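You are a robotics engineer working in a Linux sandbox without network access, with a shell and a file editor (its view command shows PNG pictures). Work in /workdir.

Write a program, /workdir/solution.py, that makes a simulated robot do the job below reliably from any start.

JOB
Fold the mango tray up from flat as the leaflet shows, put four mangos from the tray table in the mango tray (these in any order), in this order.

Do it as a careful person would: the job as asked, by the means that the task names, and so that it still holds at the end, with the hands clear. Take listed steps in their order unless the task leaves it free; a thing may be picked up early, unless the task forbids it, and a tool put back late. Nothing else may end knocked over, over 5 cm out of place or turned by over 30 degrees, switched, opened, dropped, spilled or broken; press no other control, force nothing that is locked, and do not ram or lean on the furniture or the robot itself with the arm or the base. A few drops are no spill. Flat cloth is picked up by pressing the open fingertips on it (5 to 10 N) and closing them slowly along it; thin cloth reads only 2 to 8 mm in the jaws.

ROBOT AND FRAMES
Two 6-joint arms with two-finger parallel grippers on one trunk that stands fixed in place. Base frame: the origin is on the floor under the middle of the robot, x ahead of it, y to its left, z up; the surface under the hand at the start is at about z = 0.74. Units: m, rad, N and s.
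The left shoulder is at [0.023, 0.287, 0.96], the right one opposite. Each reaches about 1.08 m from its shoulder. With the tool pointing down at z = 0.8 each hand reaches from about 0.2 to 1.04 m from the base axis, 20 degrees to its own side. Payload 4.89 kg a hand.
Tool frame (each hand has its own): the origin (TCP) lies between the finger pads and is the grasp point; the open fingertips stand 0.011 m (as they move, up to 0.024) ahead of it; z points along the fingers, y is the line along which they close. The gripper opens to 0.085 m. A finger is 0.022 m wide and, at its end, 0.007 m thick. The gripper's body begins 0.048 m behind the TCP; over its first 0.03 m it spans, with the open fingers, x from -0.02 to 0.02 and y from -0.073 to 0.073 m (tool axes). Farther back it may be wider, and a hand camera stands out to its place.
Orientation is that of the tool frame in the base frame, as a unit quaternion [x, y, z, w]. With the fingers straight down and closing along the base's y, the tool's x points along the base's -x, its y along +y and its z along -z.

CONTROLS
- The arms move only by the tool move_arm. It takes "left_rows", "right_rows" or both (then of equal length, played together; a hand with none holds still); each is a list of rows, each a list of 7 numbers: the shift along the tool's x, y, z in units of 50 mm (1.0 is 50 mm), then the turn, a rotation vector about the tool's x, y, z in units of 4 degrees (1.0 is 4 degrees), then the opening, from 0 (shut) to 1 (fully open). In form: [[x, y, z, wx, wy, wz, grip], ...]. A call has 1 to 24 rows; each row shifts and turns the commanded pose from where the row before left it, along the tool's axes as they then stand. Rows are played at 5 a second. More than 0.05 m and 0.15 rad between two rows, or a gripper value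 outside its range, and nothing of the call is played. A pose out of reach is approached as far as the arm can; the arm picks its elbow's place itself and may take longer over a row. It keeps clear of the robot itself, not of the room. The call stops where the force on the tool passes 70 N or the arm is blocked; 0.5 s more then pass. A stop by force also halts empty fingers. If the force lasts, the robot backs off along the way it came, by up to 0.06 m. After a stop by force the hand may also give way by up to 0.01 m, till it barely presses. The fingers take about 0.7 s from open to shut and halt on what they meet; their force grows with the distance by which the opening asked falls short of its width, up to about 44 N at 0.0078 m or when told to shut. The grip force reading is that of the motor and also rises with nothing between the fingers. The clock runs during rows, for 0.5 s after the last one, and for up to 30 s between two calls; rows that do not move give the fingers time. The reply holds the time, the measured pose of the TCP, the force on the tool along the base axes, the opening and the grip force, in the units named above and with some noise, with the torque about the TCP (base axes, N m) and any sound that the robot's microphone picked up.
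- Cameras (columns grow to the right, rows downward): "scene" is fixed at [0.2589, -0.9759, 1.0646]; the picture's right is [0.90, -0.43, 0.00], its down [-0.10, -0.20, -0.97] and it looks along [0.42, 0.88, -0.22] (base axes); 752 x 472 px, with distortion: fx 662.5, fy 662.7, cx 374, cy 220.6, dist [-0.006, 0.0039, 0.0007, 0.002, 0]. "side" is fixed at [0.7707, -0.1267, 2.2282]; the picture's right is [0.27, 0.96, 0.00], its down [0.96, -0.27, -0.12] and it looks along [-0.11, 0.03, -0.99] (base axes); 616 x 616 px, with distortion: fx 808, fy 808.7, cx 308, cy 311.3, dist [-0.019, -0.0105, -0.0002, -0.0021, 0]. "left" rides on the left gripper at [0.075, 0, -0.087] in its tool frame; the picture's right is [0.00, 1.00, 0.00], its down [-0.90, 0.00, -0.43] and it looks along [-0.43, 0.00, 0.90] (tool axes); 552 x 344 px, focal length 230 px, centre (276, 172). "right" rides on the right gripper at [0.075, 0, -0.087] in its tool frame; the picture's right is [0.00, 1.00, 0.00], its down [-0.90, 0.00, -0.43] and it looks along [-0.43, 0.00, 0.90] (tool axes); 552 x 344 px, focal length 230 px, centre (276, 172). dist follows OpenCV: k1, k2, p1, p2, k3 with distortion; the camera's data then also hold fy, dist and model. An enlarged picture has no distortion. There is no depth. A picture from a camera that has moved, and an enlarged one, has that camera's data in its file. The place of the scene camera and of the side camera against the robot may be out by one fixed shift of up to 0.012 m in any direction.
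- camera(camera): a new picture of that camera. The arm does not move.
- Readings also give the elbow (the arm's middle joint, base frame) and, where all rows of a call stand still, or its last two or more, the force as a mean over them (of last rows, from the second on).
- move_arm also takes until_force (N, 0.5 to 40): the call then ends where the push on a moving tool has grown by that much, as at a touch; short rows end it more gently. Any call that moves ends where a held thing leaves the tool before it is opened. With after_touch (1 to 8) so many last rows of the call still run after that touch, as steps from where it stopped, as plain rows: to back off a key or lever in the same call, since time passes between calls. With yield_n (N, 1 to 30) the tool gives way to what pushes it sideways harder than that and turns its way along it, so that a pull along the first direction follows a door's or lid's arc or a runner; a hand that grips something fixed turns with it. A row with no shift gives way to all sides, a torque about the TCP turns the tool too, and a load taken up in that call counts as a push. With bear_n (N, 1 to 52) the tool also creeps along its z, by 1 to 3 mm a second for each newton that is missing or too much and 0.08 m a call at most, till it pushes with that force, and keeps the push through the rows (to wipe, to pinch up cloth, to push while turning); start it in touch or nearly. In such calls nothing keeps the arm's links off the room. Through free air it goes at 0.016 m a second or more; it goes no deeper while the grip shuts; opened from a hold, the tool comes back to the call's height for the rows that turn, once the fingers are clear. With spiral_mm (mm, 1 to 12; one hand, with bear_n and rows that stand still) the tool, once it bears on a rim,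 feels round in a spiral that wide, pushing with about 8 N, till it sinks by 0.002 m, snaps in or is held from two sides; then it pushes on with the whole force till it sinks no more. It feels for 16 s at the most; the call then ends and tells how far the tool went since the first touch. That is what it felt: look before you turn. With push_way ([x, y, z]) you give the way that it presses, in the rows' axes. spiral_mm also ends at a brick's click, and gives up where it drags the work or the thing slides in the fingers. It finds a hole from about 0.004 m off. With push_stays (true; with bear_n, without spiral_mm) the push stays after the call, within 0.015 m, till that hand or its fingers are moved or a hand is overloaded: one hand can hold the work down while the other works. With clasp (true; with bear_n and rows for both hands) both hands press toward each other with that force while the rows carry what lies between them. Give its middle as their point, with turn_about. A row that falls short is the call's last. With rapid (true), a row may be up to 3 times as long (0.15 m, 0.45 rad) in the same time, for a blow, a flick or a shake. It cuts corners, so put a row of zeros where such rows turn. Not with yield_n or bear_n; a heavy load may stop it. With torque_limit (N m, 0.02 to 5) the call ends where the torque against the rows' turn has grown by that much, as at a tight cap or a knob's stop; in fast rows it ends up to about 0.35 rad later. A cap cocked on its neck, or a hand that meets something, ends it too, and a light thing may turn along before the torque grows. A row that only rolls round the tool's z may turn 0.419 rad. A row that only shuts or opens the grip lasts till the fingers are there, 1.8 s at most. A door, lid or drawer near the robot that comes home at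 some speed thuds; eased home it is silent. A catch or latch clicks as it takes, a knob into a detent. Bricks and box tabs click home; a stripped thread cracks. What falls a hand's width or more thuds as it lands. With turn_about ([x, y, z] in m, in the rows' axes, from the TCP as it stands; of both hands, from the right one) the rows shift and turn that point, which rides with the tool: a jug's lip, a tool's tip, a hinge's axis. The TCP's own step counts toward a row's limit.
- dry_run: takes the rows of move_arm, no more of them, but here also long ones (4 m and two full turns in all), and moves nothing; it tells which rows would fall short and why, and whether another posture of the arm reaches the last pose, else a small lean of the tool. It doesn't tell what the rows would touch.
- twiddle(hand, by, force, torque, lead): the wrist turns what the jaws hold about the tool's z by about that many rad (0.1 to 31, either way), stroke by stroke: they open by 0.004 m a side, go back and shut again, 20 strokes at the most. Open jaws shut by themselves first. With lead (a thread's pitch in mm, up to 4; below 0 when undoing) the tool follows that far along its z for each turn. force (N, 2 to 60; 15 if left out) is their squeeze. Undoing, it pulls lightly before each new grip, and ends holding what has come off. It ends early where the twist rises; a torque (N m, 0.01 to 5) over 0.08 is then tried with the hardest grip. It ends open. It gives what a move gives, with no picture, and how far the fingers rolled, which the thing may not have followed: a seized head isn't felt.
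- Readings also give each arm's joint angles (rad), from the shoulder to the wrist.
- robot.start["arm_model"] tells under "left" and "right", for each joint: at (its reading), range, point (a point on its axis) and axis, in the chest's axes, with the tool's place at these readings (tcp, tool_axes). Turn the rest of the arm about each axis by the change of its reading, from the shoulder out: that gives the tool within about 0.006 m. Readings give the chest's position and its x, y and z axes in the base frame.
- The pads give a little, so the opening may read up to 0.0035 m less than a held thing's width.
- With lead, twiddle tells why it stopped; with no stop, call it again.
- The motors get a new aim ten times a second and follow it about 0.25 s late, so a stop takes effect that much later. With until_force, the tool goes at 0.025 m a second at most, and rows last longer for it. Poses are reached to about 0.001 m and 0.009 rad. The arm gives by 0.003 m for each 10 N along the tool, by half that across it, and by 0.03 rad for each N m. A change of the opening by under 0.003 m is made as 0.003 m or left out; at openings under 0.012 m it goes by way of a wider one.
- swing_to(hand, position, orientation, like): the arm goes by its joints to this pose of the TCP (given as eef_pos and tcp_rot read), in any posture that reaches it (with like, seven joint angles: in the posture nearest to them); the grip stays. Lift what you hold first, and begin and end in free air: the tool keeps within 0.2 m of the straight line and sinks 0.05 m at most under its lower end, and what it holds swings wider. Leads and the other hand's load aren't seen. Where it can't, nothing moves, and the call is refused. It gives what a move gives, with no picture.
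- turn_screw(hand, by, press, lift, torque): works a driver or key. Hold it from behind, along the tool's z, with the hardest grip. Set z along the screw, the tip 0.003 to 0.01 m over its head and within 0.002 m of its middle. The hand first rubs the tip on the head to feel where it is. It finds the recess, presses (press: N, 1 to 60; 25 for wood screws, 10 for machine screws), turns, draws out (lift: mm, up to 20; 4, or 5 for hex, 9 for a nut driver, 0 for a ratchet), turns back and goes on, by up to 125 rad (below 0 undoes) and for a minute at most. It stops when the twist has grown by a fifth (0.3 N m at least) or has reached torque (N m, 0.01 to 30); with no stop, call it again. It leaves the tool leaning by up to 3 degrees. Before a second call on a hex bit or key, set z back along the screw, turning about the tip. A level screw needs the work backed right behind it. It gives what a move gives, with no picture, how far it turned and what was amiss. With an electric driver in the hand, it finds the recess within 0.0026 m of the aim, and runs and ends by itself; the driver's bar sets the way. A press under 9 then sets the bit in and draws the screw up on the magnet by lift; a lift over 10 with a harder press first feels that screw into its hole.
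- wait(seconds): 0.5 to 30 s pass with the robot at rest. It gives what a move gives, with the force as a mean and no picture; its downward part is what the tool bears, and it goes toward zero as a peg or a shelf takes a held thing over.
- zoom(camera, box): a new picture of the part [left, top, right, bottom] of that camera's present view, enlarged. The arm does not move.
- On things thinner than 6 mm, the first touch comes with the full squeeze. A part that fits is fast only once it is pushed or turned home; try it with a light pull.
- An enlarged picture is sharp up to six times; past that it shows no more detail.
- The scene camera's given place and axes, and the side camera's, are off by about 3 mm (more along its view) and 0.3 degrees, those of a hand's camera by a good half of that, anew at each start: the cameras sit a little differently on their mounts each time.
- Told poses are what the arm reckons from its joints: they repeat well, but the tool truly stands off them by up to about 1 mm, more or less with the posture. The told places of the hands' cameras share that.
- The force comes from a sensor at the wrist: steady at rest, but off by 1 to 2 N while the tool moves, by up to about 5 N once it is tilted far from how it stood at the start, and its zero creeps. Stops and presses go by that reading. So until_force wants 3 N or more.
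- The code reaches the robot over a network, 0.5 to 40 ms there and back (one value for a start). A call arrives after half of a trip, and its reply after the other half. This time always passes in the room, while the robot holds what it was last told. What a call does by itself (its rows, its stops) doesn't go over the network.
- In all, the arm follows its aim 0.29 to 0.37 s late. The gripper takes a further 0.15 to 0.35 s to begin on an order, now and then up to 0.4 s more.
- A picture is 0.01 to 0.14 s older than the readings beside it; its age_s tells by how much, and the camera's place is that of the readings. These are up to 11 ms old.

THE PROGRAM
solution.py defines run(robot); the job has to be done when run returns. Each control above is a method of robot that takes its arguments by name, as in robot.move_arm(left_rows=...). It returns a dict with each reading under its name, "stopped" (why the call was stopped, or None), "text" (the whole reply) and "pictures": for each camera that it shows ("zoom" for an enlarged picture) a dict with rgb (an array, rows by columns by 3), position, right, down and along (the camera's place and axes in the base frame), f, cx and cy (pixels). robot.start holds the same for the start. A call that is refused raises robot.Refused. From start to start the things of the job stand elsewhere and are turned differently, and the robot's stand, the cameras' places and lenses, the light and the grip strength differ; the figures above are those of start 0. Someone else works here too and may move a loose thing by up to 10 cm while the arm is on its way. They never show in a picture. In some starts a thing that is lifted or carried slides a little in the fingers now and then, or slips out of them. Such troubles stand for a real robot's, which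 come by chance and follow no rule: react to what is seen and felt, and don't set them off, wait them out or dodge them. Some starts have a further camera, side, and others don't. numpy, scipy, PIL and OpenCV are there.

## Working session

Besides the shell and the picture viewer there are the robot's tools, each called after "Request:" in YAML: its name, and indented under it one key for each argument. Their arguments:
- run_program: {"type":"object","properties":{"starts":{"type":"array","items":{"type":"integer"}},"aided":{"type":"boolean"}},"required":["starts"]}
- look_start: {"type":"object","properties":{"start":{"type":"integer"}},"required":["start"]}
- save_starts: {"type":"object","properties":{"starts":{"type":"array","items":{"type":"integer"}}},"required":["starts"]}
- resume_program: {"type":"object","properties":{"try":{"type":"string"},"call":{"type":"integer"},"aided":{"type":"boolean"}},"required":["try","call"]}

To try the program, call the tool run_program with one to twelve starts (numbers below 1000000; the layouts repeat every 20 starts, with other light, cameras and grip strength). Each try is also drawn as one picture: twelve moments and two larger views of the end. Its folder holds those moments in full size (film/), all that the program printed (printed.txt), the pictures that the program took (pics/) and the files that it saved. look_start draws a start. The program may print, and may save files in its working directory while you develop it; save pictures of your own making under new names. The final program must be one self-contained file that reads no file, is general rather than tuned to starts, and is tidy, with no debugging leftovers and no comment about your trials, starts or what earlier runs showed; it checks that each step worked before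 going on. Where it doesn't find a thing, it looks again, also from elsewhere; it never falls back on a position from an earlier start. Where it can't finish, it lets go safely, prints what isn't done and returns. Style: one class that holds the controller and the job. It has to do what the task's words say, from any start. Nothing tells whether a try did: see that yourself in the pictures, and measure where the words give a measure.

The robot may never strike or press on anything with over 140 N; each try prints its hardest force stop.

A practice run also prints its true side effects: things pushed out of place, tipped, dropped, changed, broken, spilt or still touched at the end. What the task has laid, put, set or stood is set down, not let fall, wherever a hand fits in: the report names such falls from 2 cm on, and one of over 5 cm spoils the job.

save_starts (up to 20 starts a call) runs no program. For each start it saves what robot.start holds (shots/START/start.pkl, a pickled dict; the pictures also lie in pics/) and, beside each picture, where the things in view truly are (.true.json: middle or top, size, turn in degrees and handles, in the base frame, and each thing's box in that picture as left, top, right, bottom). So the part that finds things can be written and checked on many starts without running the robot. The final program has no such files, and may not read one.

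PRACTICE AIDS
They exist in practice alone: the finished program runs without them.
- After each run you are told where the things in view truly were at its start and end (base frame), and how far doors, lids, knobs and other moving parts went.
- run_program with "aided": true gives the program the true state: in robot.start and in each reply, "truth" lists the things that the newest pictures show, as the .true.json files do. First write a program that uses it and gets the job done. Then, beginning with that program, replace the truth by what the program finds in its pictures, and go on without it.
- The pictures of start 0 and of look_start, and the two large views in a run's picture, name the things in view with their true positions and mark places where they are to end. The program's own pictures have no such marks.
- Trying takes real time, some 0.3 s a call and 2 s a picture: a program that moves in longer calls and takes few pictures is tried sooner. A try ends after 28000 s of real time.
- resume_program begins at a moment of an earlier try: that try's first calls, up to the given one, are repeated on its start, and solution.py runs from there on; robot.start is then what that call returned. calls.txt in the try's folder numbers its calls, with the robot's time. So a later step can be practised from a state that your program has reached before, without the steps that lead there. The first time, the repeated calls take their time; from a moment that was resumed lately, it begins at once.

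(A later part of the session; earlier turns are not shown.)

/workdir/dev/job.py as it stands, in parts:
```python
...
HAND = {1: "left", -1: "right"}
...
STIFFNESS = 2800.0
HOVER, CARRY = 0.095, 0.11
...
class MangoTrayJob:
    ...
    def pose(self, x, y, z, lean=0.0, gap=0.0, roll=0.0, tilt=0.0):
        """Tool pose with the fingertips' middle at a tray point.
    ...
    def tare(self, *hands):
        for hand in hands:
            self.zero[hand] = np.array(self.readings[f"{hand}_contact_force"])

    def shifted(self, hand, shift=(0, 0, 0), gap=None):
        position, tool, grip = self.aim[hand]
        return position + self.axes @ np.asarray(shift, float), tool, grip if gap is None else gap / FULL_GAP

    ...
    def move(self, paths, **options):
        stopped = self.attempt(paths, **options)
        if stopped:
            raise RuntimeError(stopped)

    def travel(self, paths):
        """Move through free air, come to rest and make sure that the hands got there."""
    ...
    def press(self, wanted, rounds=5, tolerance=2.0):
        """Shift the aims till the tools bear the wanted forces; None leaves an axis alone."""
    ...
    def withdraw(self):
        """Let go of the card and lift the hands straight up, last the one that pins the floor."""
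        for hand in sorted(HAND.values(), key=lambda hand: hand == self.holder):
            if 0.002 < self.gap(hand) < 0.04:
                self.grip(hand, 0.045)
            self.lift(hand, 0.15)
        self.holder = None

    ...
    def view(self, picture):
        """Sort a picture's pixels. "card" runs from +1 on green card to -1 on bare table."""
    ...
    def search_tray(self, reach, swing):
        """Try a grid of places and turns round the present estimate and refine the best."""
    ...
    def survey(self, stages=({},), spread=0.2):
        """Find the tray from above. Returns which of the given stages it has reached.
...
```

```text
truly, at the start (base frame, m): mango tray middle [0.613, 0.007, 0.741], turned -65.0 degrees; mango middle [0.607, -0.433, 0.765], turned 3.0 degrees; mango tray inside top [0.616, 0.009, 0.743], turned -65.0 degrees; mango middle [0.701, 0.311, 0.765], turned -17.0 degrees; mango middle [0.831, -0.351, 0.765], turned -30.0 degrees; mango middle [0.545, 0.372, 0.765], turned -5.0 degrees; mango tray left back ear middle [0.634, 0.217, 0.741], turned to 0.0 degrees (shut 90.0, open 0.0); mango tray left wall top middle [0.518, 0.207, 0.741], turned to 0.0 degrees (shut 90.0, open 0.0); mango tray left outer wall middle [0.534, 0.172, 0.741], turned to 0.0 degrees (shut 90.0, open 0.0); mango tray left inner wall middle [0.501, 0.24, 0.741], turned to 0.0 degrees (shut 90.0, open 0.0); mango tray right front ear middle [0.591, -0.202, 0.741], turned to 0.0 degrees (shut 90.0, open 0.0); mango tray right inner wall middle [0.724, -0.226, 0.741], turned to 0.0 degrees (shut 90.0, open 0.0); mango tray right wall top middle [0.708, -0.192, 0.741], turned to 0.0 degrees (shut 90.0, open 0.0); mango tray back wall middle [0.713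, 0.055, 0.741], turned to 0.0 degrees (shut 90.0, open 0.0); mango tray left front ear middle [0.436, 0.122, 0.741], turned to 0.0 degrees (shut 90.0, open 0.0); mango tray right outer wall middle [0.691, -0.158, 0.741], turned to 0.0 degrees (shut 90.0, open 0.0)
truly, at the end (base frame, m): mango tray middle [0.618, 0.007, 0.741], turned -64.0 degrees; mango middle [0.57, 0.104, 0.769], turned 34.0 degrees; mango tray inside top [0.621, 0.009, 0.743], turned -64.0 degrees; mango middle [0.661, -0.093, 0.769], turned 25.0 degrees; mango middle [0.597, 0.054, 0.769], turned 25.0 degrees; mango middle [0.625, -0.024, 0.768], turned 28.0 degrees; mango tray left wall top middle [0.554, 0.138, 0.811], turned to 88.5 degrees (shut 90.0, open 0.0); mango tray right wall top middle [0.681, -0.123, 0.811], turned to 86.9 degrees (shut 90.0, open 0.0); mango tray left inner wall middle [0.556, 0.134, 0.777], turned to 90.9 degrees (shut 90.0, open 0.0); mango tray left outer wall middle [0.552, 0.141, 0.776], turned to 89.6 degrees (shut 90.0, open 0.0); mango tray left back ear middle [0.592, 0.156, 0.775], turned to 89.6 degrees (shut 90.0, open 0.0); mango tray left front ear middle [0.516, 0.119, 0.775], turned to 89.6 degrees (shut 90.0, open 0.0); mango tray right front ear middle [0.644, -0.142, 0.775], turned to 89.6 degrees (shut 90.0, open 0.0); mango tray front wall middle [0.549, -0.027, 0.776], turned to 89.3 degrees (shut 90.0, open 0.0); mango tray right inner wall middle [0.68, -0.12, 0.777], turned to 92.5 degrees (shut 90.0, open 0.0); mango tray right outer wall middle [0.683, -0.126, 0.776], turned to 89.6 degrees (shut 90.0, open 0.0)
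truly, parts that move: mango tray left back ear turns from 90 (shut) to 0 (open) degrees: 0 at the start, -78.8 to 90 on the way, 89.6 at the end; mango tray left wall top turns from 90 (shut) to 0 (open) degrees: 0 at the start, -0.3 to 90 on the way, 88.5 at the end; mango tray left outer wall turns from 90 (shut) to 0 (open) degrees: 0 at the start, 0 to 90.4 on the way, 89.6 at the end; mango tray left inner wall turns from 90 (shut) to 0 (open) degrees: 0 at the start, 0 to 134.3 on the way, 90.9 at the end; mango tray right front ear turns from 90 (shut) to 0 (open) degrees: 0 at the start, -78.9 to 90.1 on the way, 89.6 at the end; mango tray right inner wall turns from 90 (shut) to 0 (open) degrees: 0 at the start, -0.1 to 138.7 on the way, 92.5 at the end; mango tray right wall top turns from 90 (shut) to 0 (open) degrees: 0 at the start, -0.5 to 89.1 on the way, 86.9 at the end; mango tray back wall turns from 90 (shut) to 0 (open) degrees: 0 at the start, 0 to 161.7 on the way, 89.3 at the end
The tray is folded and holds four mangos.

start 980019: the program ran to its end; ended at 487 s after 300 calls; force stops 0; side effects: none; picture: runs/068_start980019/film.png
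truly, at the start (base frame, m): mango tray middle [0.712, 0.093, 0.741], turned -113.0 degrees; mango middle [0.793, -0.2, 0.765], turned -3.0 degrees; mango tray inside top [0.716, 0.092, 0.743], turned -113.0 degrees; mango middle [0.773, 0.478, 0.765], turned 32.0 degrees; mango middle [0.63, -0.304, 0.765], turned 16.0 degrees; mango middle [0.592, 0.393, 0.765], turned -3.0 degrees; mango tray left front ear middle [0.68, 0.302, 0.741], turned to 0.0 degrees (shut 90.0, open 0.0); mango tray right inner wall middle [0.612, -0.145, 0.741], turned to 0.0 degrees (shut 90.0, open 0.0); mango tray right wall top middle [0.627, -0.11, 0.741], turned to 0.0 degrees (shut 90.0, open 0.0); mango tray front wall middle [0.61, 0.136, 0.741], turned to 0.0 degrees (shut 90.0, open 0.0); mango tray right front ear middle [0.541, -0.03, 0.741], turned to 0.0 degrees (shut 90.0, open 0.0); mango tray right outer wall middle [0.641, -0.076, 0.741], turned to 0.0 degrees (shut 90.0, open 0.0); mango tray right back ear middle [0.744, -0.115, 0.741], turned to 0.0 degrees (shut 90.0, open 0.0); mango tray left outer wall middle [0.783, 0.262, 0.741], turned to 0.0 degrees (shut 90.0, open 0.0); mango tray left wall top middle [0.797, 0.297, 0.741], turned to 0.0 degrees (shut 90.0, open 0.0); mango tray left inner wall middle [0.812, 0.331, 0.741], turned to 0.0 degrees (shut 90.0, open 0.0)
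truly, at the end (base frame, m): mango tray middle [0.715, 0.092, 0.741], turned -114.0 degrees; mango middle [0.671, -0.01, 0.769], turned -20.0 degrees; mango tray inside top [0.719, 0.09, 0.743], turned -114.0 degrees; mango middle [0.755, 0.192, 0.768], turned -15.0 degrees; mango middle [0.733, 0.139, 0.769], turned -23.0 degrees; mango middle [0.697, 0.066, 0.768], turned -23.0 degrees; mango tray right wall top middle [0.656, -0.041, 0.81], turned to 91.9 degrees (shut 90.0, open 0.0); mango tray left wall top middle [0.774, 0.225, 0.81], turned to 92.7 degrees (shut 90.0, open 0.0); mango tray right inner wall middle [0.658, -0.037, 0.776], turned to 87.5 degrees (shut 90.0, open 0.0); mango tray right outer wall middle [0.655, -0.044, 0.776], turned to 89.6 degrees (shut 90.0, open 0.0); mango tray right back ear middle [0.695, -0.058, 0.775], turned to 89.6 degrees (shut 90.0, open 0.0); mango tray right front ear middle [0.618, -0.024, 0.775], turned to 89.6 degrees (shut 90.0, open 0.0); mango tray left front ear middle [0.736, 0.241, 0.775], turned to 89.6 degrees (shut 90.0, open 0.0); mango tray left inner wall middle [0.772, 0.221, 0.776], turned to 86.7 degrees (shut 90.0, open 0.0); mango tray front wall middle [0.645, 0.123, 0.776], turned to 89.3 degrees (shut 90.0, open 0.0); mango tray left outer wall middle [0.775, 0.228, 0.776], turned to 89.6 degrees (shut 90.0, open 0.0)
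truly, parts that move: mango tray left front ear turns from 90 (shut) to 0 (open) degrees: 0 at the start, -74.8 to 90.5 on the way, 89.6 at the end; mango tray right inner wall turns from 90 (shut) to 0 (open) degrees: 0 at the start, 0 to 139 on the way, 87.5 at the end; mango tray right wall top turns from 90 (shut) to 0 (open) degrees: 0 at the start, -0.4 to 94.4 on the way, 91.9 at the end; mango tray front wall turns from 90 (shut) to 0 (open) degrees: 0 at the start, 0 to 161.1 on the way, 89.3 at the end; mango tray right front ear turns from 90 (shut) to 0 (open) degrees: 0 at the start, -74.8 to 90 on the way, 89.6 at the end; mango tray right outer wall turns from 90 (shut) to 0 (open) degrees: 0 at the start, -0.1 to 90.4 on the way, 89.6 at the end; mango tray right back ear turns from 90 (shut) to 0 (open) degrees: 0 at the start, -77.9 to 90 on the way, 89.6 at the end; mango tray left outer wall turns from 90 (shut) to 0 (open) degrees: 0 at the start, 0 to 90.4 on the way, 89.6 at the end
The tray is folded and holds four mangos.

start 111118: the program ran to its end; ended at 475 s after 292 calls; force stops 0; side effects: none; picture: runs/068_start111118/film.png
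truly, at the start (base frame, m): mango tray middle [0.691, -0.128, 0.741], turned -95.0 degrees; mango middle [0.775, -0.417, 0.765], turned -10.0 degrees; mango tray inside top [0.695, -0.128, 0.743], turned -95.0 degrees; mango middle [0.792, 0.225, 0.765], turned -31.0 degrees; mango middle [0.589, 0.375, 0.765], turned -39.0 degrees; mango middle [0.566, -0.382, 0.765], turned 27.0 degrees; mango tray right front ear middle [0.566, -0.297, 0.741], turned to 0.0 degrees (shut 90.0, open 0.0); mango tray right outer wall middle [0.675, -0.31, 0.741], turned to 0.0 degrees (shut 90.0, open 0.0); mango tray right wall top middle [0.671, -0.348, 0.741], turned to 0.0 degrees (shut 90.0, open 0.0); mango tray right inner wall middle [0.668, -0.385, 0.741], turned to 0.0 degrees (shut 90.0, open 0.0); mango tray front wall middle [0.58, -0.118, 0.741], turned to 0.0 degrees (shut 90.0, open 0.0); mango tray right back ear middle [0.784, -0.316, 0.741], turned to 0.0 degrees (shut 90.0, open 0.0); mango tray left front ear middle [0.598, 0.061, 0.741], turned to 0.0 degrees (shut 90.0, open 0.0); mango tray left wall top middle [0.71, 0.092, 0.741], turned to 0.0 degrees (shut 90.0, open 0.0); mango tray left inner wall middle [0.714, 0.13, 0.741], turned to 0.0 degrees (shut 90.0, open 0.0); mango tray left outer wall middle [0.707, 0.055, 0.741], turned to 0.0 degrees (shut 90.0, open 0.0)
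truly, at the end (base frame, m): mango tray middle [0.694, -0.128, 0.741], turned -95.0 degrees; mango middle [0.684, -0.177, 0.769], turned -7.0 degrees; mango tray inside top [0.698, -0.128, 0.743], turned -95.0 degrees; mango middle [0.681, -0.237, 0.769], turned -7.0 degrees; mango middle [0.699, -0.019, 0.769], turned -5.0 degrees; mango middle [0.697, -0.097, 0.768], turned -4.0 degrees; mango tray right wall top middle [0.68, -0.273, 0.811], turned to 89.6 degrees (shut 90.0, open 0.0); mango tray left wall top middle [0.707, 0.017, 0.811], turned to 86.1 degrees (shut 90.0, open 0.0); mango tray right inner wall middle [0.68, -0.269, 0.777], turned to 89.8 degrees (shut 90.0, open 0.0); mango tray right front ear middle [0.638, -0.269, 0.775], turned to 89.6 degrees (shut 90.0, open 0.0); mango tray right outer wall middle [0.68, -0.276, 0.776], turned to 89.6 degrees (shut 90.0, open 0.0); mango tray left front ear middle [0.665, 0.02, 0.775], turned to 89.6 degrees (shut 90.0, open 0.0); mango tray left inner wall middle [0.707, 0.013, 0.777], turned to 93.3 degrees (shut 90.0, open 0.0); mango tray left outer wall middle [0.708, 0.02, 0.776], turned to 89.6 degrees (shut 90.0, open 0.0); mango tray right back ear middle [0.722, -0.276, 0.775], turned to 89.6 degrees (shut 90.0, open 0.0); mango tray left back ear middle [0.749, 0.012, 0.775], turned to 89.6 degrees (shut 90.0, open 0.0)
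truly, parts that move: mango tray right front ear turns from 90 (shut) to 0 (open) degrees: 0 at the start, -76.6 to 90.1 on the way, 89.6 at the end; mango tray right outer wall turns from 90 (shut) to 0 (open) degrees: 0 at the start, -0.3 to 90.4 on the way, 89.6 at the end; mango tray right wall top turns from 90 (shut) to 0 (open) degrees: 0 at the start, -0.3 to 90.7 on the way, 89.6 at the end; mango tray right inner wall turns from 90 (shut) to 0 (open) degrees: 0 at the start, 0 to 138.2 on the way, 89.8 at the end; mango tray front wall turns from 90 (shut) to 0 (open) degrees: 0 at the start, 0 to 161.4 on the way, 89.3 at the end; mango tray right back ear turns from 90 (shut) to 0 (open) degrees: 0 at the start, -78.2 to 90.1 on the way, 89.6 at the end; mango tray left front ear turns from 90 (shut) to 0 (open) degrees: 0 at the start, -76.6 to 90 on the way, 89.6 at the end; mango tray left wall top turns from 90 (shut) to 0 (open) degrees: 0 at the start, -0.4 to 88.1 on the way, 86.1 at the end
The tray is folded and holds four mangos.

start 222226: the program ran to its end; ended at 450 s after 266 calls; force stops 0; side effects: none; picture: runs/068_start222226/film.png
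truly, at the start (base frame, m): mango tray middle [0.634, 0.116, 0.741], turned 103.0 degrees; mango middle [0.88, 0.356, 0.765], turned -12.0 degrees; mango tray inside top [0.63, 0.115, 0.743], turned 103.0 degrees; mango middle [0.722, -0.289, 0.765], turned -10.0 degrees; mango middle [0.593, 0.468, 0.765], turned 21.0 degrees; mango middle [0.554, -0.312, 0.765], turned 47.0 degrees; mango tray left back ear middle [0.566, -0.083, 0.741], turned to 0.0 degrees (shut 90.0, open 0.0); mango tray left wall top middle [0.682, -0.1, 0.741], turned to 0.0 degrees (shut 90.0, open 0.0); mango tray left outer wall middle [0.674, -0.063, 0.741], turned to 0.0 degrees (shut 90.0, open 0.0); mango tray left inner wall middle [0.69, -0.136, 0.741], turned to 0.0 degrees (shut 90.0, open 0.0); mango tray right wall top middle [0.586, 0.331, 0.741], turned to 0.0 degrees (shut 90.0, open 0.0); mango tray right inner wall middle [0.578, 0.368, 0.741], turned to 0.0 degrees (shut 90.0, open 0.0); mango tray right outer wall middle [0.594, 0.295, 0.741], turned to 0.0 degrees (shut 90.0, open 0.0); mango tray right back ear middle [0.488, 0.268, 0.741], turned to 0.0 degrees (shut 90.0, open 0.0); mango tray left front ear middle [0.78, -0.036, 0.741], turned to 0.0 degrees (shut 90.0, open 0.0); mango tray back wall middle [0.525, 0.092, 0.741], turned to 0.0 degrees (shut 90.0, open 0.0)
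truly, at the end (base frame, m): mango tray middle [0.635, 0.116, 0.741], turned 102.0 degrees; mango middle [0.623, 0.165, 0.768], turned 16.0 degrees; mango tray inside top [0.631, 0.115, 0.743], turned 102.0 degrees; mango middle [0.605, 0.222, 0.768], turned 15.0 degrees; mango middle [0.654, 0.008, 0.769], turned 11.0 degrees; mango middle [0.636, 0.085, 0.768], turned 13.0 degrees; mango tray right wall top middle [0.605, 0.258, 0.811], turned to 87.1 degrees (shut 90.0, open 0.0); mango tray left wall top middle [0.664, -0.026, 0.811], turned to 85.3 degrees (shut 90.0, open 0.0); mango tray right inner wall middle [0.606, 0.255, 0.777], turned to 92.3 degrees (shut 90.0, open 0.0); mango tray right outer wall middle [0.605, 0.262, 0.776], turned to 89.6 degrees (shut 90.0, open 0.0); mango tray right back ear middle [0.564, 0.25, 0.775], turned to 89.6 degrees (shut 90.0, open 0.0); mango tray left back ear middle [0.623, -0.034, 0.775], turned to 89.6 degrees (shut 90.0, open 0.0); mango tray right front ear middle [0.646, 0.267, 0.775], turned to 89.6 degrees (shut 90.0, open 0.0); mango tray left inner wall middle [0.663, -0.022, 0.777], turned to 94.1 degrees (shut 90.0, open 0.0); mango tray left outer wall middle [0.665, -0.029, 0.776], turned to 89.6 degrees (shut 90.0, open 0.0); mango tray left front ear middle [0.705, -0.017, 0.775], turned to 89.6 degrees (shut 90.0, open 0.0)
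truly, parts that move: mango tray left back ear turns from 90 (shut) to 0 (open) degrees: 0 at the start, -75.7 to 90.1 on the way, 89.6 at the end; mango tray left wall top turns from 90 (shut) to 0 (open) degrees: 0 at the start, -0.4 to 87.3 on the way, 85.3 at the end; mango tray left outer wall turns from 90 (shut) to 0 (open) degrees: 0 at the start, -0.6 to 90.4 on the way, 89.6 at the end; mango tray left inner wall turns from 90 (shut) to 0 (open) degrees: 0 at the start, 0 to 139 on the way, 94.1 at the end; mango tray right wall top turns from 90 (shut) to 0 (open) degrees: 0 at the start, -0.5 to 88.6 on the way, 87.1 at the end; mango tray right inner wall turns from 90 (shut) to 0 (open) degrees: 0 at the start, 0 to 124.7 on the way, 92.3 at the end; mango tray right outer wall turns from 90 (shut) to 0 (open) degrees: 0 at the start, 0 to 90.4 on the way, 89.6 at the end; mango tray right back ear turns from 90 (shut) to 0 (open) degrees: 0 at the start, -75.7 to 90 on the way, 89.6 at the end
The tray is folded and holds four mangos.
```

```bash
cd /workdir
cat > dev/e14.py <<'E'
SNAP=False
def stress(j, tilt, roll, lean, force, calls, rng, amp):
    hands = {HAND[e]: e for e in HAND}
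    stops = 0; done = 0
    while done < calls:
        j.survey()
        spot = {h: (rng.uniform(-0.03, 0.03), e * 0.05) for h, e in hands.items()}
        def P(h, z, d=(0, 0)):
            return j.pose(spot[h][0] + d[0], spot[h][1] + d[1], z, hands[h] * lean, roll=roll, tilt=tilt)
        j.travel({h: [P(h, HOVER)] for h in hands})
        j.move({h: [P(h, 0.011)] for h in hands}, rest=1)
        j.tare(*hands)
        try:
            j.move({h: [j.shifted(h, -Z * (0.006 + 0.7 * force / STIFFNESS))] for h in hands}, step=0.004)
            j.press({h: (None, None, force) for h in hands}, rounds=3)
            base = {h: j.aim[h] for h in hands}
            for _ in range(10):
                done += 1
                j.move({h: [(base[h][0] + rng.uniform(-1, 1, 3) * amp, base[h][1], 0.0) for _ in range(24)] for h in hands})
        except RuntimeError as e:
            stops += 1; log('EVENT', tilt, roll, lean, force, str(e)[:60])
        j.withdraw()
    print(f'tilt {tilt} roll {roll} lean {lean} force {force}: {stops} stops in {done} calls')
def begin(robot):
    j = Dev(robot)
    j.views = [j.view(robot.start["pictures"][h]) for h in HAND.values()]
    j.search_tray(0.3, 48)
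    return j
E
cat dev/e14.py - <<'E' | dev/exp.sh
def run(robot):
    j = begin(robot); rng = np.random.default_rng(1)
    for tilt in (0, 5, 0, 5):
        stress(j, tilt, 0, 30, 38, 50, rng, np.array([0.003, 0.003, 0.001]))
E
```

```text
(no output)
```

Request:
run_program:
  starts: [3]
  aided: true

```text
start 3: the program ran to its end; ended at 1388 s after 420 calls; force stops 0; side effects: none; picture: runs/069_start3/film.png
truly, at the start (base frame, m): mango tray middle [0.68, 0.048, 0.741], turned -95.0 degrees; mango middle [0.898, 0.335, 0.765], turned 13.0 degrees; mango tray inside top [0.684, 0.048, 0.743], turned -95.0 degrees; mango middle [0.624, 0.394, 0.765], turned -23.0 degrees; mango middle [0.923, -0.288, 0.765], turned -28.0 degrees; mango middle [0.602, -0.387, 0.765], turned 20.0 degrees; mango tray right front ear middle [0.554, -0.121, 0.741], turned to 0.0 degrees (shut 90.0, open 0.0); mango tray right inner wall middle [0.656, -0.209, 0.741], turned to 0.0 degrees (shut 90.0, open 0.0); mango tray right wall top middle [0.66, -0.171, 0.741], turned to 0.0 degrees (shut 90.0, open 0.0); mango tray right outer wall middle [0.663, -0.134, 0.741], turned to 0.0 degrees (shut 90.0, open 0.0); mango tray left front ear middle [0.587, 0.238, 0.741], turned to 0.0 degrees (shut 90.0, open 0.0); mango tray left outer wall middle [0.697, 0.231, 0.741], turned to 0.0 degrees (shut 90.0, open 0.0); mango tray left wall top middle [0.7, 0.268, 0.741], turned to 0.0 degrees (shut 90.0, open 0.0); mango tray left inner wall middle [0.704, 0.306, 0.741], turned to 0.0 degrees (shut 90.0, open 0.0); mango tray front wall middle [0.569, 0.059, 0.741], turned to 0.0 degrees (shut 90.0, open 0.0); mango tray right back ear middle [0.773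, -0.141, 0.741], turned to 0.0 degrees (shut 90.0, open 0.0)
truly, at the end (base frame, m): mango tray middle [0.712, 0.048, 0.741], turned -95.0 degrees; mango middle [0.898, 0.335, 0.765], turned 13.0 degrees; mango tray inside top [0.716, 0.048, 0.743], turned -95.0 degrees; mango middle [0.624, 0.394, 0.765], turned -23.0 degrees; mango middle [0.923, -0.288, 0.765], turned -28.0 degrees; mango middle [0.602, -0.387, 0.765], turned 20.0 degrees; mango tray back wall middle [0.823, 0.038, 0.742], turned to 0.0 degrees (shut 90.0, open 0.0); mango tray left outer wall middle [0.729, 0.231, 0.742], turned to 0.1 degrees (shut 90.0, open 0.0); mango tray right outer wall middle [0.695, -0.134, 0.742], turned to 0.1 degrees (shut 90.0, open 0.0); mango tray front wall middle [0.601, 0.059, 0.742], turned to 0.0 degrees (shut 90.0, open 0.0); mango tray left back ear middle [0.838, 0.217, 0.742], turned to 0.0 degrees (shut 90.0, open 0.0); mango tray right back ear middle [0.804, -0.141, 0.742], turned to 0.0 degrees (shut 90.0, open 0.0); mango tray left wall top middle [0.733, 0.268, 0.742], turned to -0.1 degrees (shut 90.0, open 0.0); mango tray right wall top middle [0.691, -0.171, 0.742], turned to -0.1 degrees (shut 90.0, open 0.0); mango tray left front ear middle [0.62, 0.238, 0.742], turned to 0.0 degrees (shut 90.0, open 0.0); mango tray right front ear middle [0.586, -0.12, 0.742], turned to 0.0 degrees (shut 90.0, open 0.0)
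truly, parts that move: mango tray right front ear turns from 90 (shut) to 0 (open) degrees: 0 at the start, 0 to 0 on the way, 0 at the end; mango tray right inner wall turns from 90 (shut) to 0 (open) degrees: 0 at the start, -0.1 to 0 on the way, -0.1 at the end; mango tray right wall top turns from 90 (shut) to 0 (open) degrees: 0 at the start, -0.1 to 0 on the way, -0.1 at the end; mango tray right outer wall turns from 90 (shut) to 0 (open) degrees: 0 at the start, 0 to 0.1 on the way, 0.1 at the end; mango tray left front ear turns from 90 (shut) to 0 (open) degrees: 0 at the start, 0 to 0 on the way, 0 at the end; mango tray left outer wall turns from 90 (shut) to 0 (open) degrees: 0 at the start, 0 to 0.1 on the way, 0.1 at the end; mango tray left wall top turns from 90 (shut) to 0 (open) degrees: 0 at the start, -0.1 to 0 on the way, -0.1 at the end; mango tray left inner wall turns from 90 (shut) to 0 (open) degrees: 0 at the start, -0.1 to 0 on the way, -0.1 at the end
tilt 0 roll 0 lean 30 force 38: 0 stops in 50 calls
tilt 5 roll 0 lean 30 force 38: 0 stops in 50 calls
tilt 0 roll 0 lean 30 force 38: 0 stops in 50 calls
tilt 5 roll 0 lean 30 force 38: 0 stops in 50 calls
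```

```bash
cd /workdir; cp dev/job.py solution.py; d=$(ls -d runs/*_start3 | tail -1); grep -B2 EVENT $d/log.txt | cut -c1-150 | head -30; sed -n 8,24p $d/log.txt | cut -c1-130
```

```text
  #5 t6 move_ n3 L[ 2 50 12] F[0 1 0] g0.0/26 R[ 27 -50  11] F[0 0 0] g0.0/26 
  #6 t8 move_ n4 L[ 1 50  4] F[-4  0 19] g0.0/26 R[ 27 -50   4] F[-4 -2 16] g0.0/25 
  #7 t9 move_ n2 L[ 1 50  4] F[-7  0 30] g0.0/26 R[ 28 -50   4] F[-6 -4 27] g0.0/25 
  #8 t10 move_ n1 L[ 1 50  4] F[-8  0 37] g0.0/25 R[ 28 -50   4] F[-7 -4 33] g0.0/25 
  #9 t11 move_ n1 l[ 2 50  4] F[-8  0 37] g0.0/25 R[ 28 -50   4] F[-6 -5 37] g0.0/26 
  #10 t16 move_ n24 L[ 2 50  4] F[-5 -6 37] g0.0/26 R[ 28 -50   4] F[-2 -4 35] g0.0/25 
  #11 t22 move_ n24 L[ 2 50  4] F[-9  7 36] g0.0/25 R[ 28 -49   4] F[-14 -11  37] g0.0/26 
  #12 t27 move_ n24 L[ 2 50  4] F[ 3 -4 36] g0.0/26 R[ 28 -49   4] F[-3 -2 36] g0.0/25 
  #13 t33 move_ n24 L[ 2 50  4] F[-11   8  39] g0.0/26 R[ 28 -49   4] F[-1 -8 36] g0.0/26 
  #14 t38 move_ n24 L[ 2 50  4] F[-1 -2 33] g0.0/26 R[ 28 -49   4] F[-12  -4  37] g0.0/26 
  #15 t44 move_ n24 L[ 3 50  4] F[-7 -2 39] g0.0/26 R[ 29 -49   4] F[ 3 -3 34] g0.0/25 
  #16 t49 move_ n24 L[ 3 50  4] F[ 0 -1 36] g0.0/25 R[ 29 -49   4] F[-1 -6 37] g0.0/26 
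  #17 t55 move_ n24 L[ 3 50  4] F[ 5 -4 32] g0.0/25 R[ 29 -49   4] F[-1 -2 37] g0.0/26 
  #18 t60 move_ n24 L[ 3 50  4] F[ 0  3 33] g0.0/26 R[ 29 -49   4] F[-3 -2 39] g0.0/25 
  #19 t66 move_ n24 L[ 3 50  4] F[ 7 -6 33] g0.0/25 R[ 29 -49   4] F[-8  0 38] g0.0/26 
withdraw #19 t66
  #20 t68 move_ n4 L[  3  50 150] F[ 0 -1 -1] g0.0/25 r[ 29 -49   4] F[-9 -1 40] g0.0/26 
```

```bash
cd /workdir; f(){ awk -v a=$2 -v b=$3 '$1>=a&&$1<=b{printf "%s:%s%.1f ", $1, ($4=="camera"?"C":""), $2-p} {p=$2}' runs/068_start$1/calls.txt; echo; echo; }; f 420005 1 36; f 530007 88 135; f 750014 92 135
```

```text
1:3.1 2:C0.0 3:C0.1 4:2.5 5:C0.0 6:C0.1 7:3.6 8:2.8 9:4.3 10:1.6 11:1.1 12:0.9 13:0.9 14:1.5 15:1.1 16:0.9 17:1.1 18:1.7 19:1.5 20:2.1 21:C0.1 22:C0.0 23:3.2 24:C0.0 25:C0.1 26:4.7 27:1.5 28:1.1 29:0.9 30:0.9 31:1.5 32:1.2 33:0.9 34:0.9 35:0.9 36:0.9 

88:1.3 89:1.6 90:1.9 91:C0.0 92:C0.1 93:4.3 94:C0.0 95:C0.1 96:4.7 97:1.5 98:0.9 99:0.9 100:1.5 101:0.9 102:2.3 103:1.6 104:1.6 105:2.7 106:C0.1 107:C0.0 108:5.4 109:C0.1 110:C0.0 111:4.8 112:1.5 113:0.8 114:0.9 115:1.5 116:0.9 117:0.9 118:4.3 119:3.3 120:5.5 121:6.1 122:1.3 123:3.0 124:0.9 125:0.9 126:0.9 127:2.1 128:0.9 129:0.9 130:0.9 131:1.7 132:0.8 133:0.9 134:2.6 135:0.9 

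92:1.1 93:1.9 94:5.5 95:1.1 96:1.5 97:1.6 98:1.3 99:1.5 100:1.9 101:C0.1 102:C0.0 103:4.2 104:C0.0 105:C0.1 106:4.4 107:1.5 108:1.0 109:0.8 110:2.7 111:5.5 112:1.1 113:1.9 114:5.5 115:1.2 116:1.7 117:2.5 118:0.9 119:1.9 120:2.5 121:0.9 122:1.3 123:1.5 124:2.8 125:C0.0 126:C0.1 127:5.0 128:C0.0 129:C0.1 130:4.7 131:1.5 132:1.1 133:0.9 134:1.5 135:0.9 
```

```bash
cd /workdir; cp dev/job_v7.py solution.py; md5sum solution.py dev/job.py; grep -n "open(\|import \|truth\|aided" solution.py
```

```text
5ea76c0048c2cac5962182aeb3f0e8f9  solution.py
5ea76c0048c2cac5962182aeb3f0e8f9  dev/job.py
7:import cv2
8:import numpy as np
9:from scipy.optimize import minimize
10:from scipy.spatial.transform import Rotation
```

Request:
run_program:
  starts: [14720,25843,36968,47190,58211,69333,70455,81577,92685,13707]

```text
start 14720: the program ran to its end; ended at 420 s after 258 calls; force stops 0; side effects: none; picture: runs/070_start14720/film.png
truly, at the start (base frame, m): mango tray middle [0.588, -0.069, 0.741], turned -82.0 degrees; mango middle [0.523, -0.443, 0.765], turned -27.0 degrees; mango tray inside top [0.592, -0.069, 0.743], turned -82.0 degrees; mango middle [0.756, -0.452, 0.765], turned -27.0 degrees; mango middle [0.686, 0.275, 0.765], turned 43.0 degrees; mango middle [0.528, 0.361, 0.765], turned -14.0 degrees; mango tray left back ear middle [0.672, 0.124, 0.741], turned to 0.0 degrees (shut 90.0, open 0.0); mango tray left inner wall middle [0.552, 0.186, 0.741], turned to 0.0 degrees (shut 90.0, open 0.0); mango tray left wall top middle [0.557, 0.149, 0.741], turned to 0.0 degrees (shut 90.0, open 0.0); mango tray left outer wall middle [0.563, 0.112, 0.741], turned to 0.0 degrees (shut 90.0, open 0.0); mango tray right inner wall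 middle [0.625, -0.325, 0.741], turned to 0.0 degrees (shut 90.0, open 0.0); mango tray right front ear middle [0.505, -0.263, 0.741], turned to 0.0 degrees (shut 90.0, open 0.0); mango tray right wall top middle [0.619, -0.288, 0.741], turned to 0.0 degrees (shut 90.0, open 0.0); leaflet middle [0.901, 0.042, 0.873], turned -81.0 degrees; mango tray right outer wall middle [0.614, -0.25, 0.741], turned to 0.0 degrees (shut 90.0, open 0.0); mango tray left front ear middle [0.454, 0.093, 0.741], turned to 0.0 degrees (shut 90.0, open 0.0)
truly, at the end (base frame, m): mango tray middle [0.59, -0.071, 0.741], turned -81.0 degrees; mango middle [0.574, 0.037, 0.769], turned 8.0 degrees; mango tray inside top [0.594, -0.071, 0.743], turned -81.0 degrees; mango middle [0.6, -0.182, 0.768], turned 10.0 degrees; mango middle [0.598, -0.123, 0.769], turned 8.0 degrees; mango middle [0.585, -0.051, 0.768], turned 9.0 degrees; mango tray left wall top middle [0.569, 0.072, 0.81], turned to 92.4 degrees (shut 90.0, open 0.0); mango tray right wall top middle [0.612, -0.215, 0.811], turned to 89.6 degrees (shut 90.0, open 0.0); mango tray left inner wall middle [0.569, 0.069, 0.776], turned to 87.0 degrees (shut 90.0, open 0.0); mango tray left outer wall middle [0.568, 0.076, 0.776], turned to 89.6 degrees (shut 90.0, open 0.0); mango tray right front ear middle [0.57, -0.221, 0.775], turned to 89.6 degrees (shut 90.0, open 0.0); mango tray left front ear middle [0.527, 0.066, 0.775], turned to 89.6 degrees (shut 90.0, open 0.0); mango tray right inner wall middle [0.611, -0.211, 0.777], turned to 89.8 degrees (shut 90.0, open 0.0); mango tray right outer wall middle [0.612, -0.218, 0.776], turned to 89.6 degrees (shut 90.0, open 0.0); mango tray left back ear middle [0.61, 0.079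, 0.775], turned to 89.6 degrees (shut 90.0, open 0.0); mango tray right back ear middle [0.653, -0.208, 0.775], turned to 89.6 degrees (shut 90.0, open 0.0)
truly, parts that move: mango tray left back ear turns from 90 (shut) to 0 (open) degrees: 0 at the start, -78.6 to 90 on the way, 89.6 at the end; mango tray left inner wall turns from 90 (shut) to 0 (open) degrees: 0 at the start, 0 to 128.2 on the way, 87 at the end; mango tray left wall top turns from 90 (shut) to 0 (open) degrees: 0 at the start, -0.3 to 94 on the way, 92.4 at the end; mango tray left outer wall turns from 90 (shut) to 0 (open) degrees: 0 at the start, 0 to 90.4 on the way, 89.6 at the end; mango tray right inner wall turns from 90 (shut) to 0 (open) degrees: 0 at the start, 0 to 138.3 on the way, 89.8 at the end; mango tray right front ear turns from 90 (shut) to 0 (open) degrees: 0 at the start, -78.5 to 90 on the way, 89.6 at the end; mango tray right wall top turns from 90 (shut) to 0 (open) degrees: 0 at the start, -0.4 to 90.9 on the way, 89.6 at the end; mango tray right outer wall turns from 90 (shut) to 0 (open) degrees: 0 at the start, -0.5 to 90.5 on the way, 89.6 at the end
The tray is folded and holds four mangos.

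start 25843: the program ran to its end; ended at 440 s after 272 calls; force stops 0; side effects: none; picture: runs/070_start25843/film.png
truly, at the start (base frame, m): mango tray middle [0.68, 0.048, 0.741], turned -95.0 degrees; mango middle [0.898, 0.335, 0.765], turned 13.0 degrees; mango tray inside top [0.684, 0.048, 0.743], turned -95.0 degrees; mango middle [0.624, 0.394, 0.765], turned -23.0 degrees; mango middle [0.923, -0.288, 0.765], turned -28.0 degrees; mango middle [0.602, -0.387, 0.765], turned 20.0 degrees; mango tray left front ear middle [0.587, 0.238, 0.741], turned to 0.0 degrees (shut 90.0, open 0.0); mango tray left outer wall middle [0.697, 0.231, 0.741], turned to 0.0 degrees (shut 90.0, open 0.0); mango tray left wall top middle [0.7, 0.268, 0.741], turned to 0.0 degrees (shut 90.0, open 0.0); mango tray left inner wall middle [0.704, 0.306, 0.741], turned to 0.0 degrees (shut 90.0, open 0.0); mango tray front wall middle [0.569, 0.059, 0.741], turned to 0.0 degrees (shut 90.0, open 0.0); mango tray right wall top middle [0.66, -0.171, 0.741], turned to 0.0 degrees (shut 90.0, open 0.0); mango tray right inner wall middle [0.656, -0.209, 0.741], turned to 0.0 degrees (shut 90.0, open 0.0); mango tray right outer wall middle [0.663, -0.134, 0.741], turned to 0.0 degrees (shut 90.0, open 0.0); mango tray right front ear middle [0.554, -0.121, 0.741], turned to 0.0 degrees (shut 90.0, open 0.0); mango tray right back ear middle [0.773, -0.141, 0.741], turned to 0.0 degrees (shut 90.0, open 0.0)
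truly, at the end (base frame, m): mango tray middle [0.684, 0.046, 0.741], turned -96.0 degrees; mango middle [0.687, 0.096, 0.769], turned -3.0 degrees; mango tray inside top [0.688, 0.046, 0.743], turned -96.0 degrees; mango middle [0.694, 0.154, 0.769], turned -2.0 degrees; mango middle [0.672, -0.063, 0.769], turned -5.0 degrees; mango middle [0.677, 0.018, 0.768], turned -5.0 degrees; mango tray right wall top middle [0.669, -0.099, 0.811], turned to 84.8 degrees (shut 90.0, open 0.0); mango tray left wall top middle [0.699, 0.19, 0.811], turned to 87.7 degrees (shut 90.0, open 0.0); mango tray right inner wall middle [0.669, -0.095, 0.777], turned to 94.6 degrees (shut 90.0, open 0.0); mango tray right outer wall middle [0.669, -0.102, 0.776], turned to 89.6 degrees (shut 90.0, open 0.0); mango tray right front ear middle [0.627, -0.094, 0.775], turned to 89.6 degrees (shut 90.0, open 0.0); mango tray left front ear middle [0.657, 0.195, 0.775], turned to 89.6 degrees (shut 90.0, open 0.0); mango tray left inner wall middle [0.699, 0.187, 0.777], turned to 91.7 degrees (shut 90.0, open 0.0); mango tray left outer wall middle [0.699, 0.194, 0.776], turned to 89.6 degrees (shut 90.0, open 0.0); mango tray right back ear middle [0.711, -0.103, 0.775], turned to 89.6 degrees (shut 90.0, open 0.0); mango tray left back ear middle [0.741, 0.186, 0.775], turned to 89.6 degrees (shut 90.0, open 0.0)
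truly, parts that move: mango tray left front ear turns from 90 (shut) to 0 (open) degrees: 0 at the start, -75.1 to 90 on the way, 89.6 at the end; mango tray left outer wall turns from 90 (shut) to 0 (open) degrees: 0 at the start, 0 to 90.4 on the way, 89.6 at the end; mango tray left wall top turns from 90 (shut) to 0 (open) degrees: 0 at the start, -0.5 to 89.2 on the way, 87.7 at the end; mango tray left inner wall turns from 90 (shut) to 0 (open) degrees: 0 at the start, 0 to 124.9 on the way, 91.7 at the end; mango tray front wall turns from 90 (shut) to 0 (open) degrees: 0 at the start, 0 to 161.1 on the way, 89.3 at the end; mango tray right wall top turns from 90 (shut) to 0 (open) degrees: 0 at the start, -0.3 to 86.9 on the way, 84.8 at the end; mango tray right inner wall turns from 90 (shut) to 0 (open) degrees: 0 at the start, 0 to 138.4 on the way, 94.6 at the end; mango tray right outer wall turns from 90 (shut) to 0 (open) degrees: 0 at the start, -0.4 to 90.4 on the way, 89.6 at the end
The tray is folded and holds four mangos.

start 36968: the program ran to its end; ended at 457 s after 282 calls; force stops 0; side effects: none; picture: runs/070_start36968/film.png
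truly, at the start (base frame, m): mango tray middle [0.675, -0.115, 0.741], turned 87.0 degrees; mango middle [0.873, -0.498, 0.765], turned -7.0 degrees; mango tray inside top [0.671, -0.115, 0.743], turned 87.0 degrees; mango middle [0.649, 0.292, 0.765], turned 5.0 degrees; mango middle [0.597, -0.426, 0.765], turned 26.0 degrees; mango middle [0.799, 0.321, 0.765], turned -32.0 degrees; mango tray right back ear middle [0.574, 0.07, 0.742], turned to 0.0 degrees (shut 90.0, open 0.0); mango tray left outer wall middle [0.667, -0.298, 0.742], turned to 0.0 degrees (shut 90.0, open 0.0); mango tray left wall top middle [0.665, -0.336, 0.742], turned to 0.0 degrees (shut 90.0, open 0.0); mango tray left back ear middle [0.557, -0.29, 0.742], turned to 0.1 degrees (shut 90.0, open 0.0); mango tray left inner wall middle [0.663, -0.373, 0.742], turned to 0.0 degrees (shut 90.0, open 0.0); mango tray right inner wall middle [0.687, 0.143, 0.742], turned to 0.0 degrees (shut 90.0, open 0.0); mango tray right wall top middle [0.685, 0.106, 0.742], turned to 0.0 degrees (shut 90.0, open 0.0); mango tray right outer wall middle [0.683, 0.068, 0.742], turned to 0.0 degrees (shut 90.0, open 0.0); mango tray left front ear middle [0.776, -0.3, 0.741], turned to 0.0 degrees (shut 90.0, open 0.0); mango tray back wall middle [0.564, -0.11, 0.741], turned to 0.0 degrees (shut 90.0, open 0.0)
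truly, at the end (base frame, m): mango tray middle [0.678, -0.113, 0.741], turned 88.0 degrees; mango middle [0.67, -0.222, 0.769], turned -2.0 degrees; mango tray inside top [0.674, -0.113, 0.743], turned 88.0 degrees; mango middle [0.678, -0.004, 0.769], turned 0.0 degrees; mango middle [0.674, -0.162, 0.769], turned -5.0 degrees; mango middle [0.677, -0.082, 0.768], turned -3.0 degrees; mango tray left wall top middle [0.672, -0.258, 0.81], turned to 90.5 degrees (shut 90.0, open 0.0); mango tray right wall top middle [0.684, 0.032, 0.811], turned to 88.9 degrees (shut 90.0, open 0.0); mango tray left back ear middle [0.63, -0.256, 0.775], turned to 89.6 degrees (shut 90.0, open 0.0); mango tray right back ear middle [0.642, 0.034, 0.775], turned to 89.6 degrees (shut 90.0, open 0.0); mango tray left inner wall middle [0.672, -0.254, 0.776], turned to 88.9 degrees (shut 90.0, open 0.0); mango tray left outer wall middle [0.672, -0.261, 0.776], turned to 89.6 degrees (shut 90.0, open 0.0); mango tray right inner wall middle [0.684, 0.028, 0.777], turned to 90.5 degrees (shut 90.0, open 0.0); mango tray right outer wall middle [0.684, 0.036, 0.776], turned to 89.6 degrees (shut 90.0, open 0.0); mango tray left front ear middle [0.714, -0.26, 0.775], turned to 89.6 degrees (shut 90.0, open 0.0); mango tray right front ear middle [0.726, 0.03, 0.775], turned to 89.6 degrees (shut 90.0, open 0.0)
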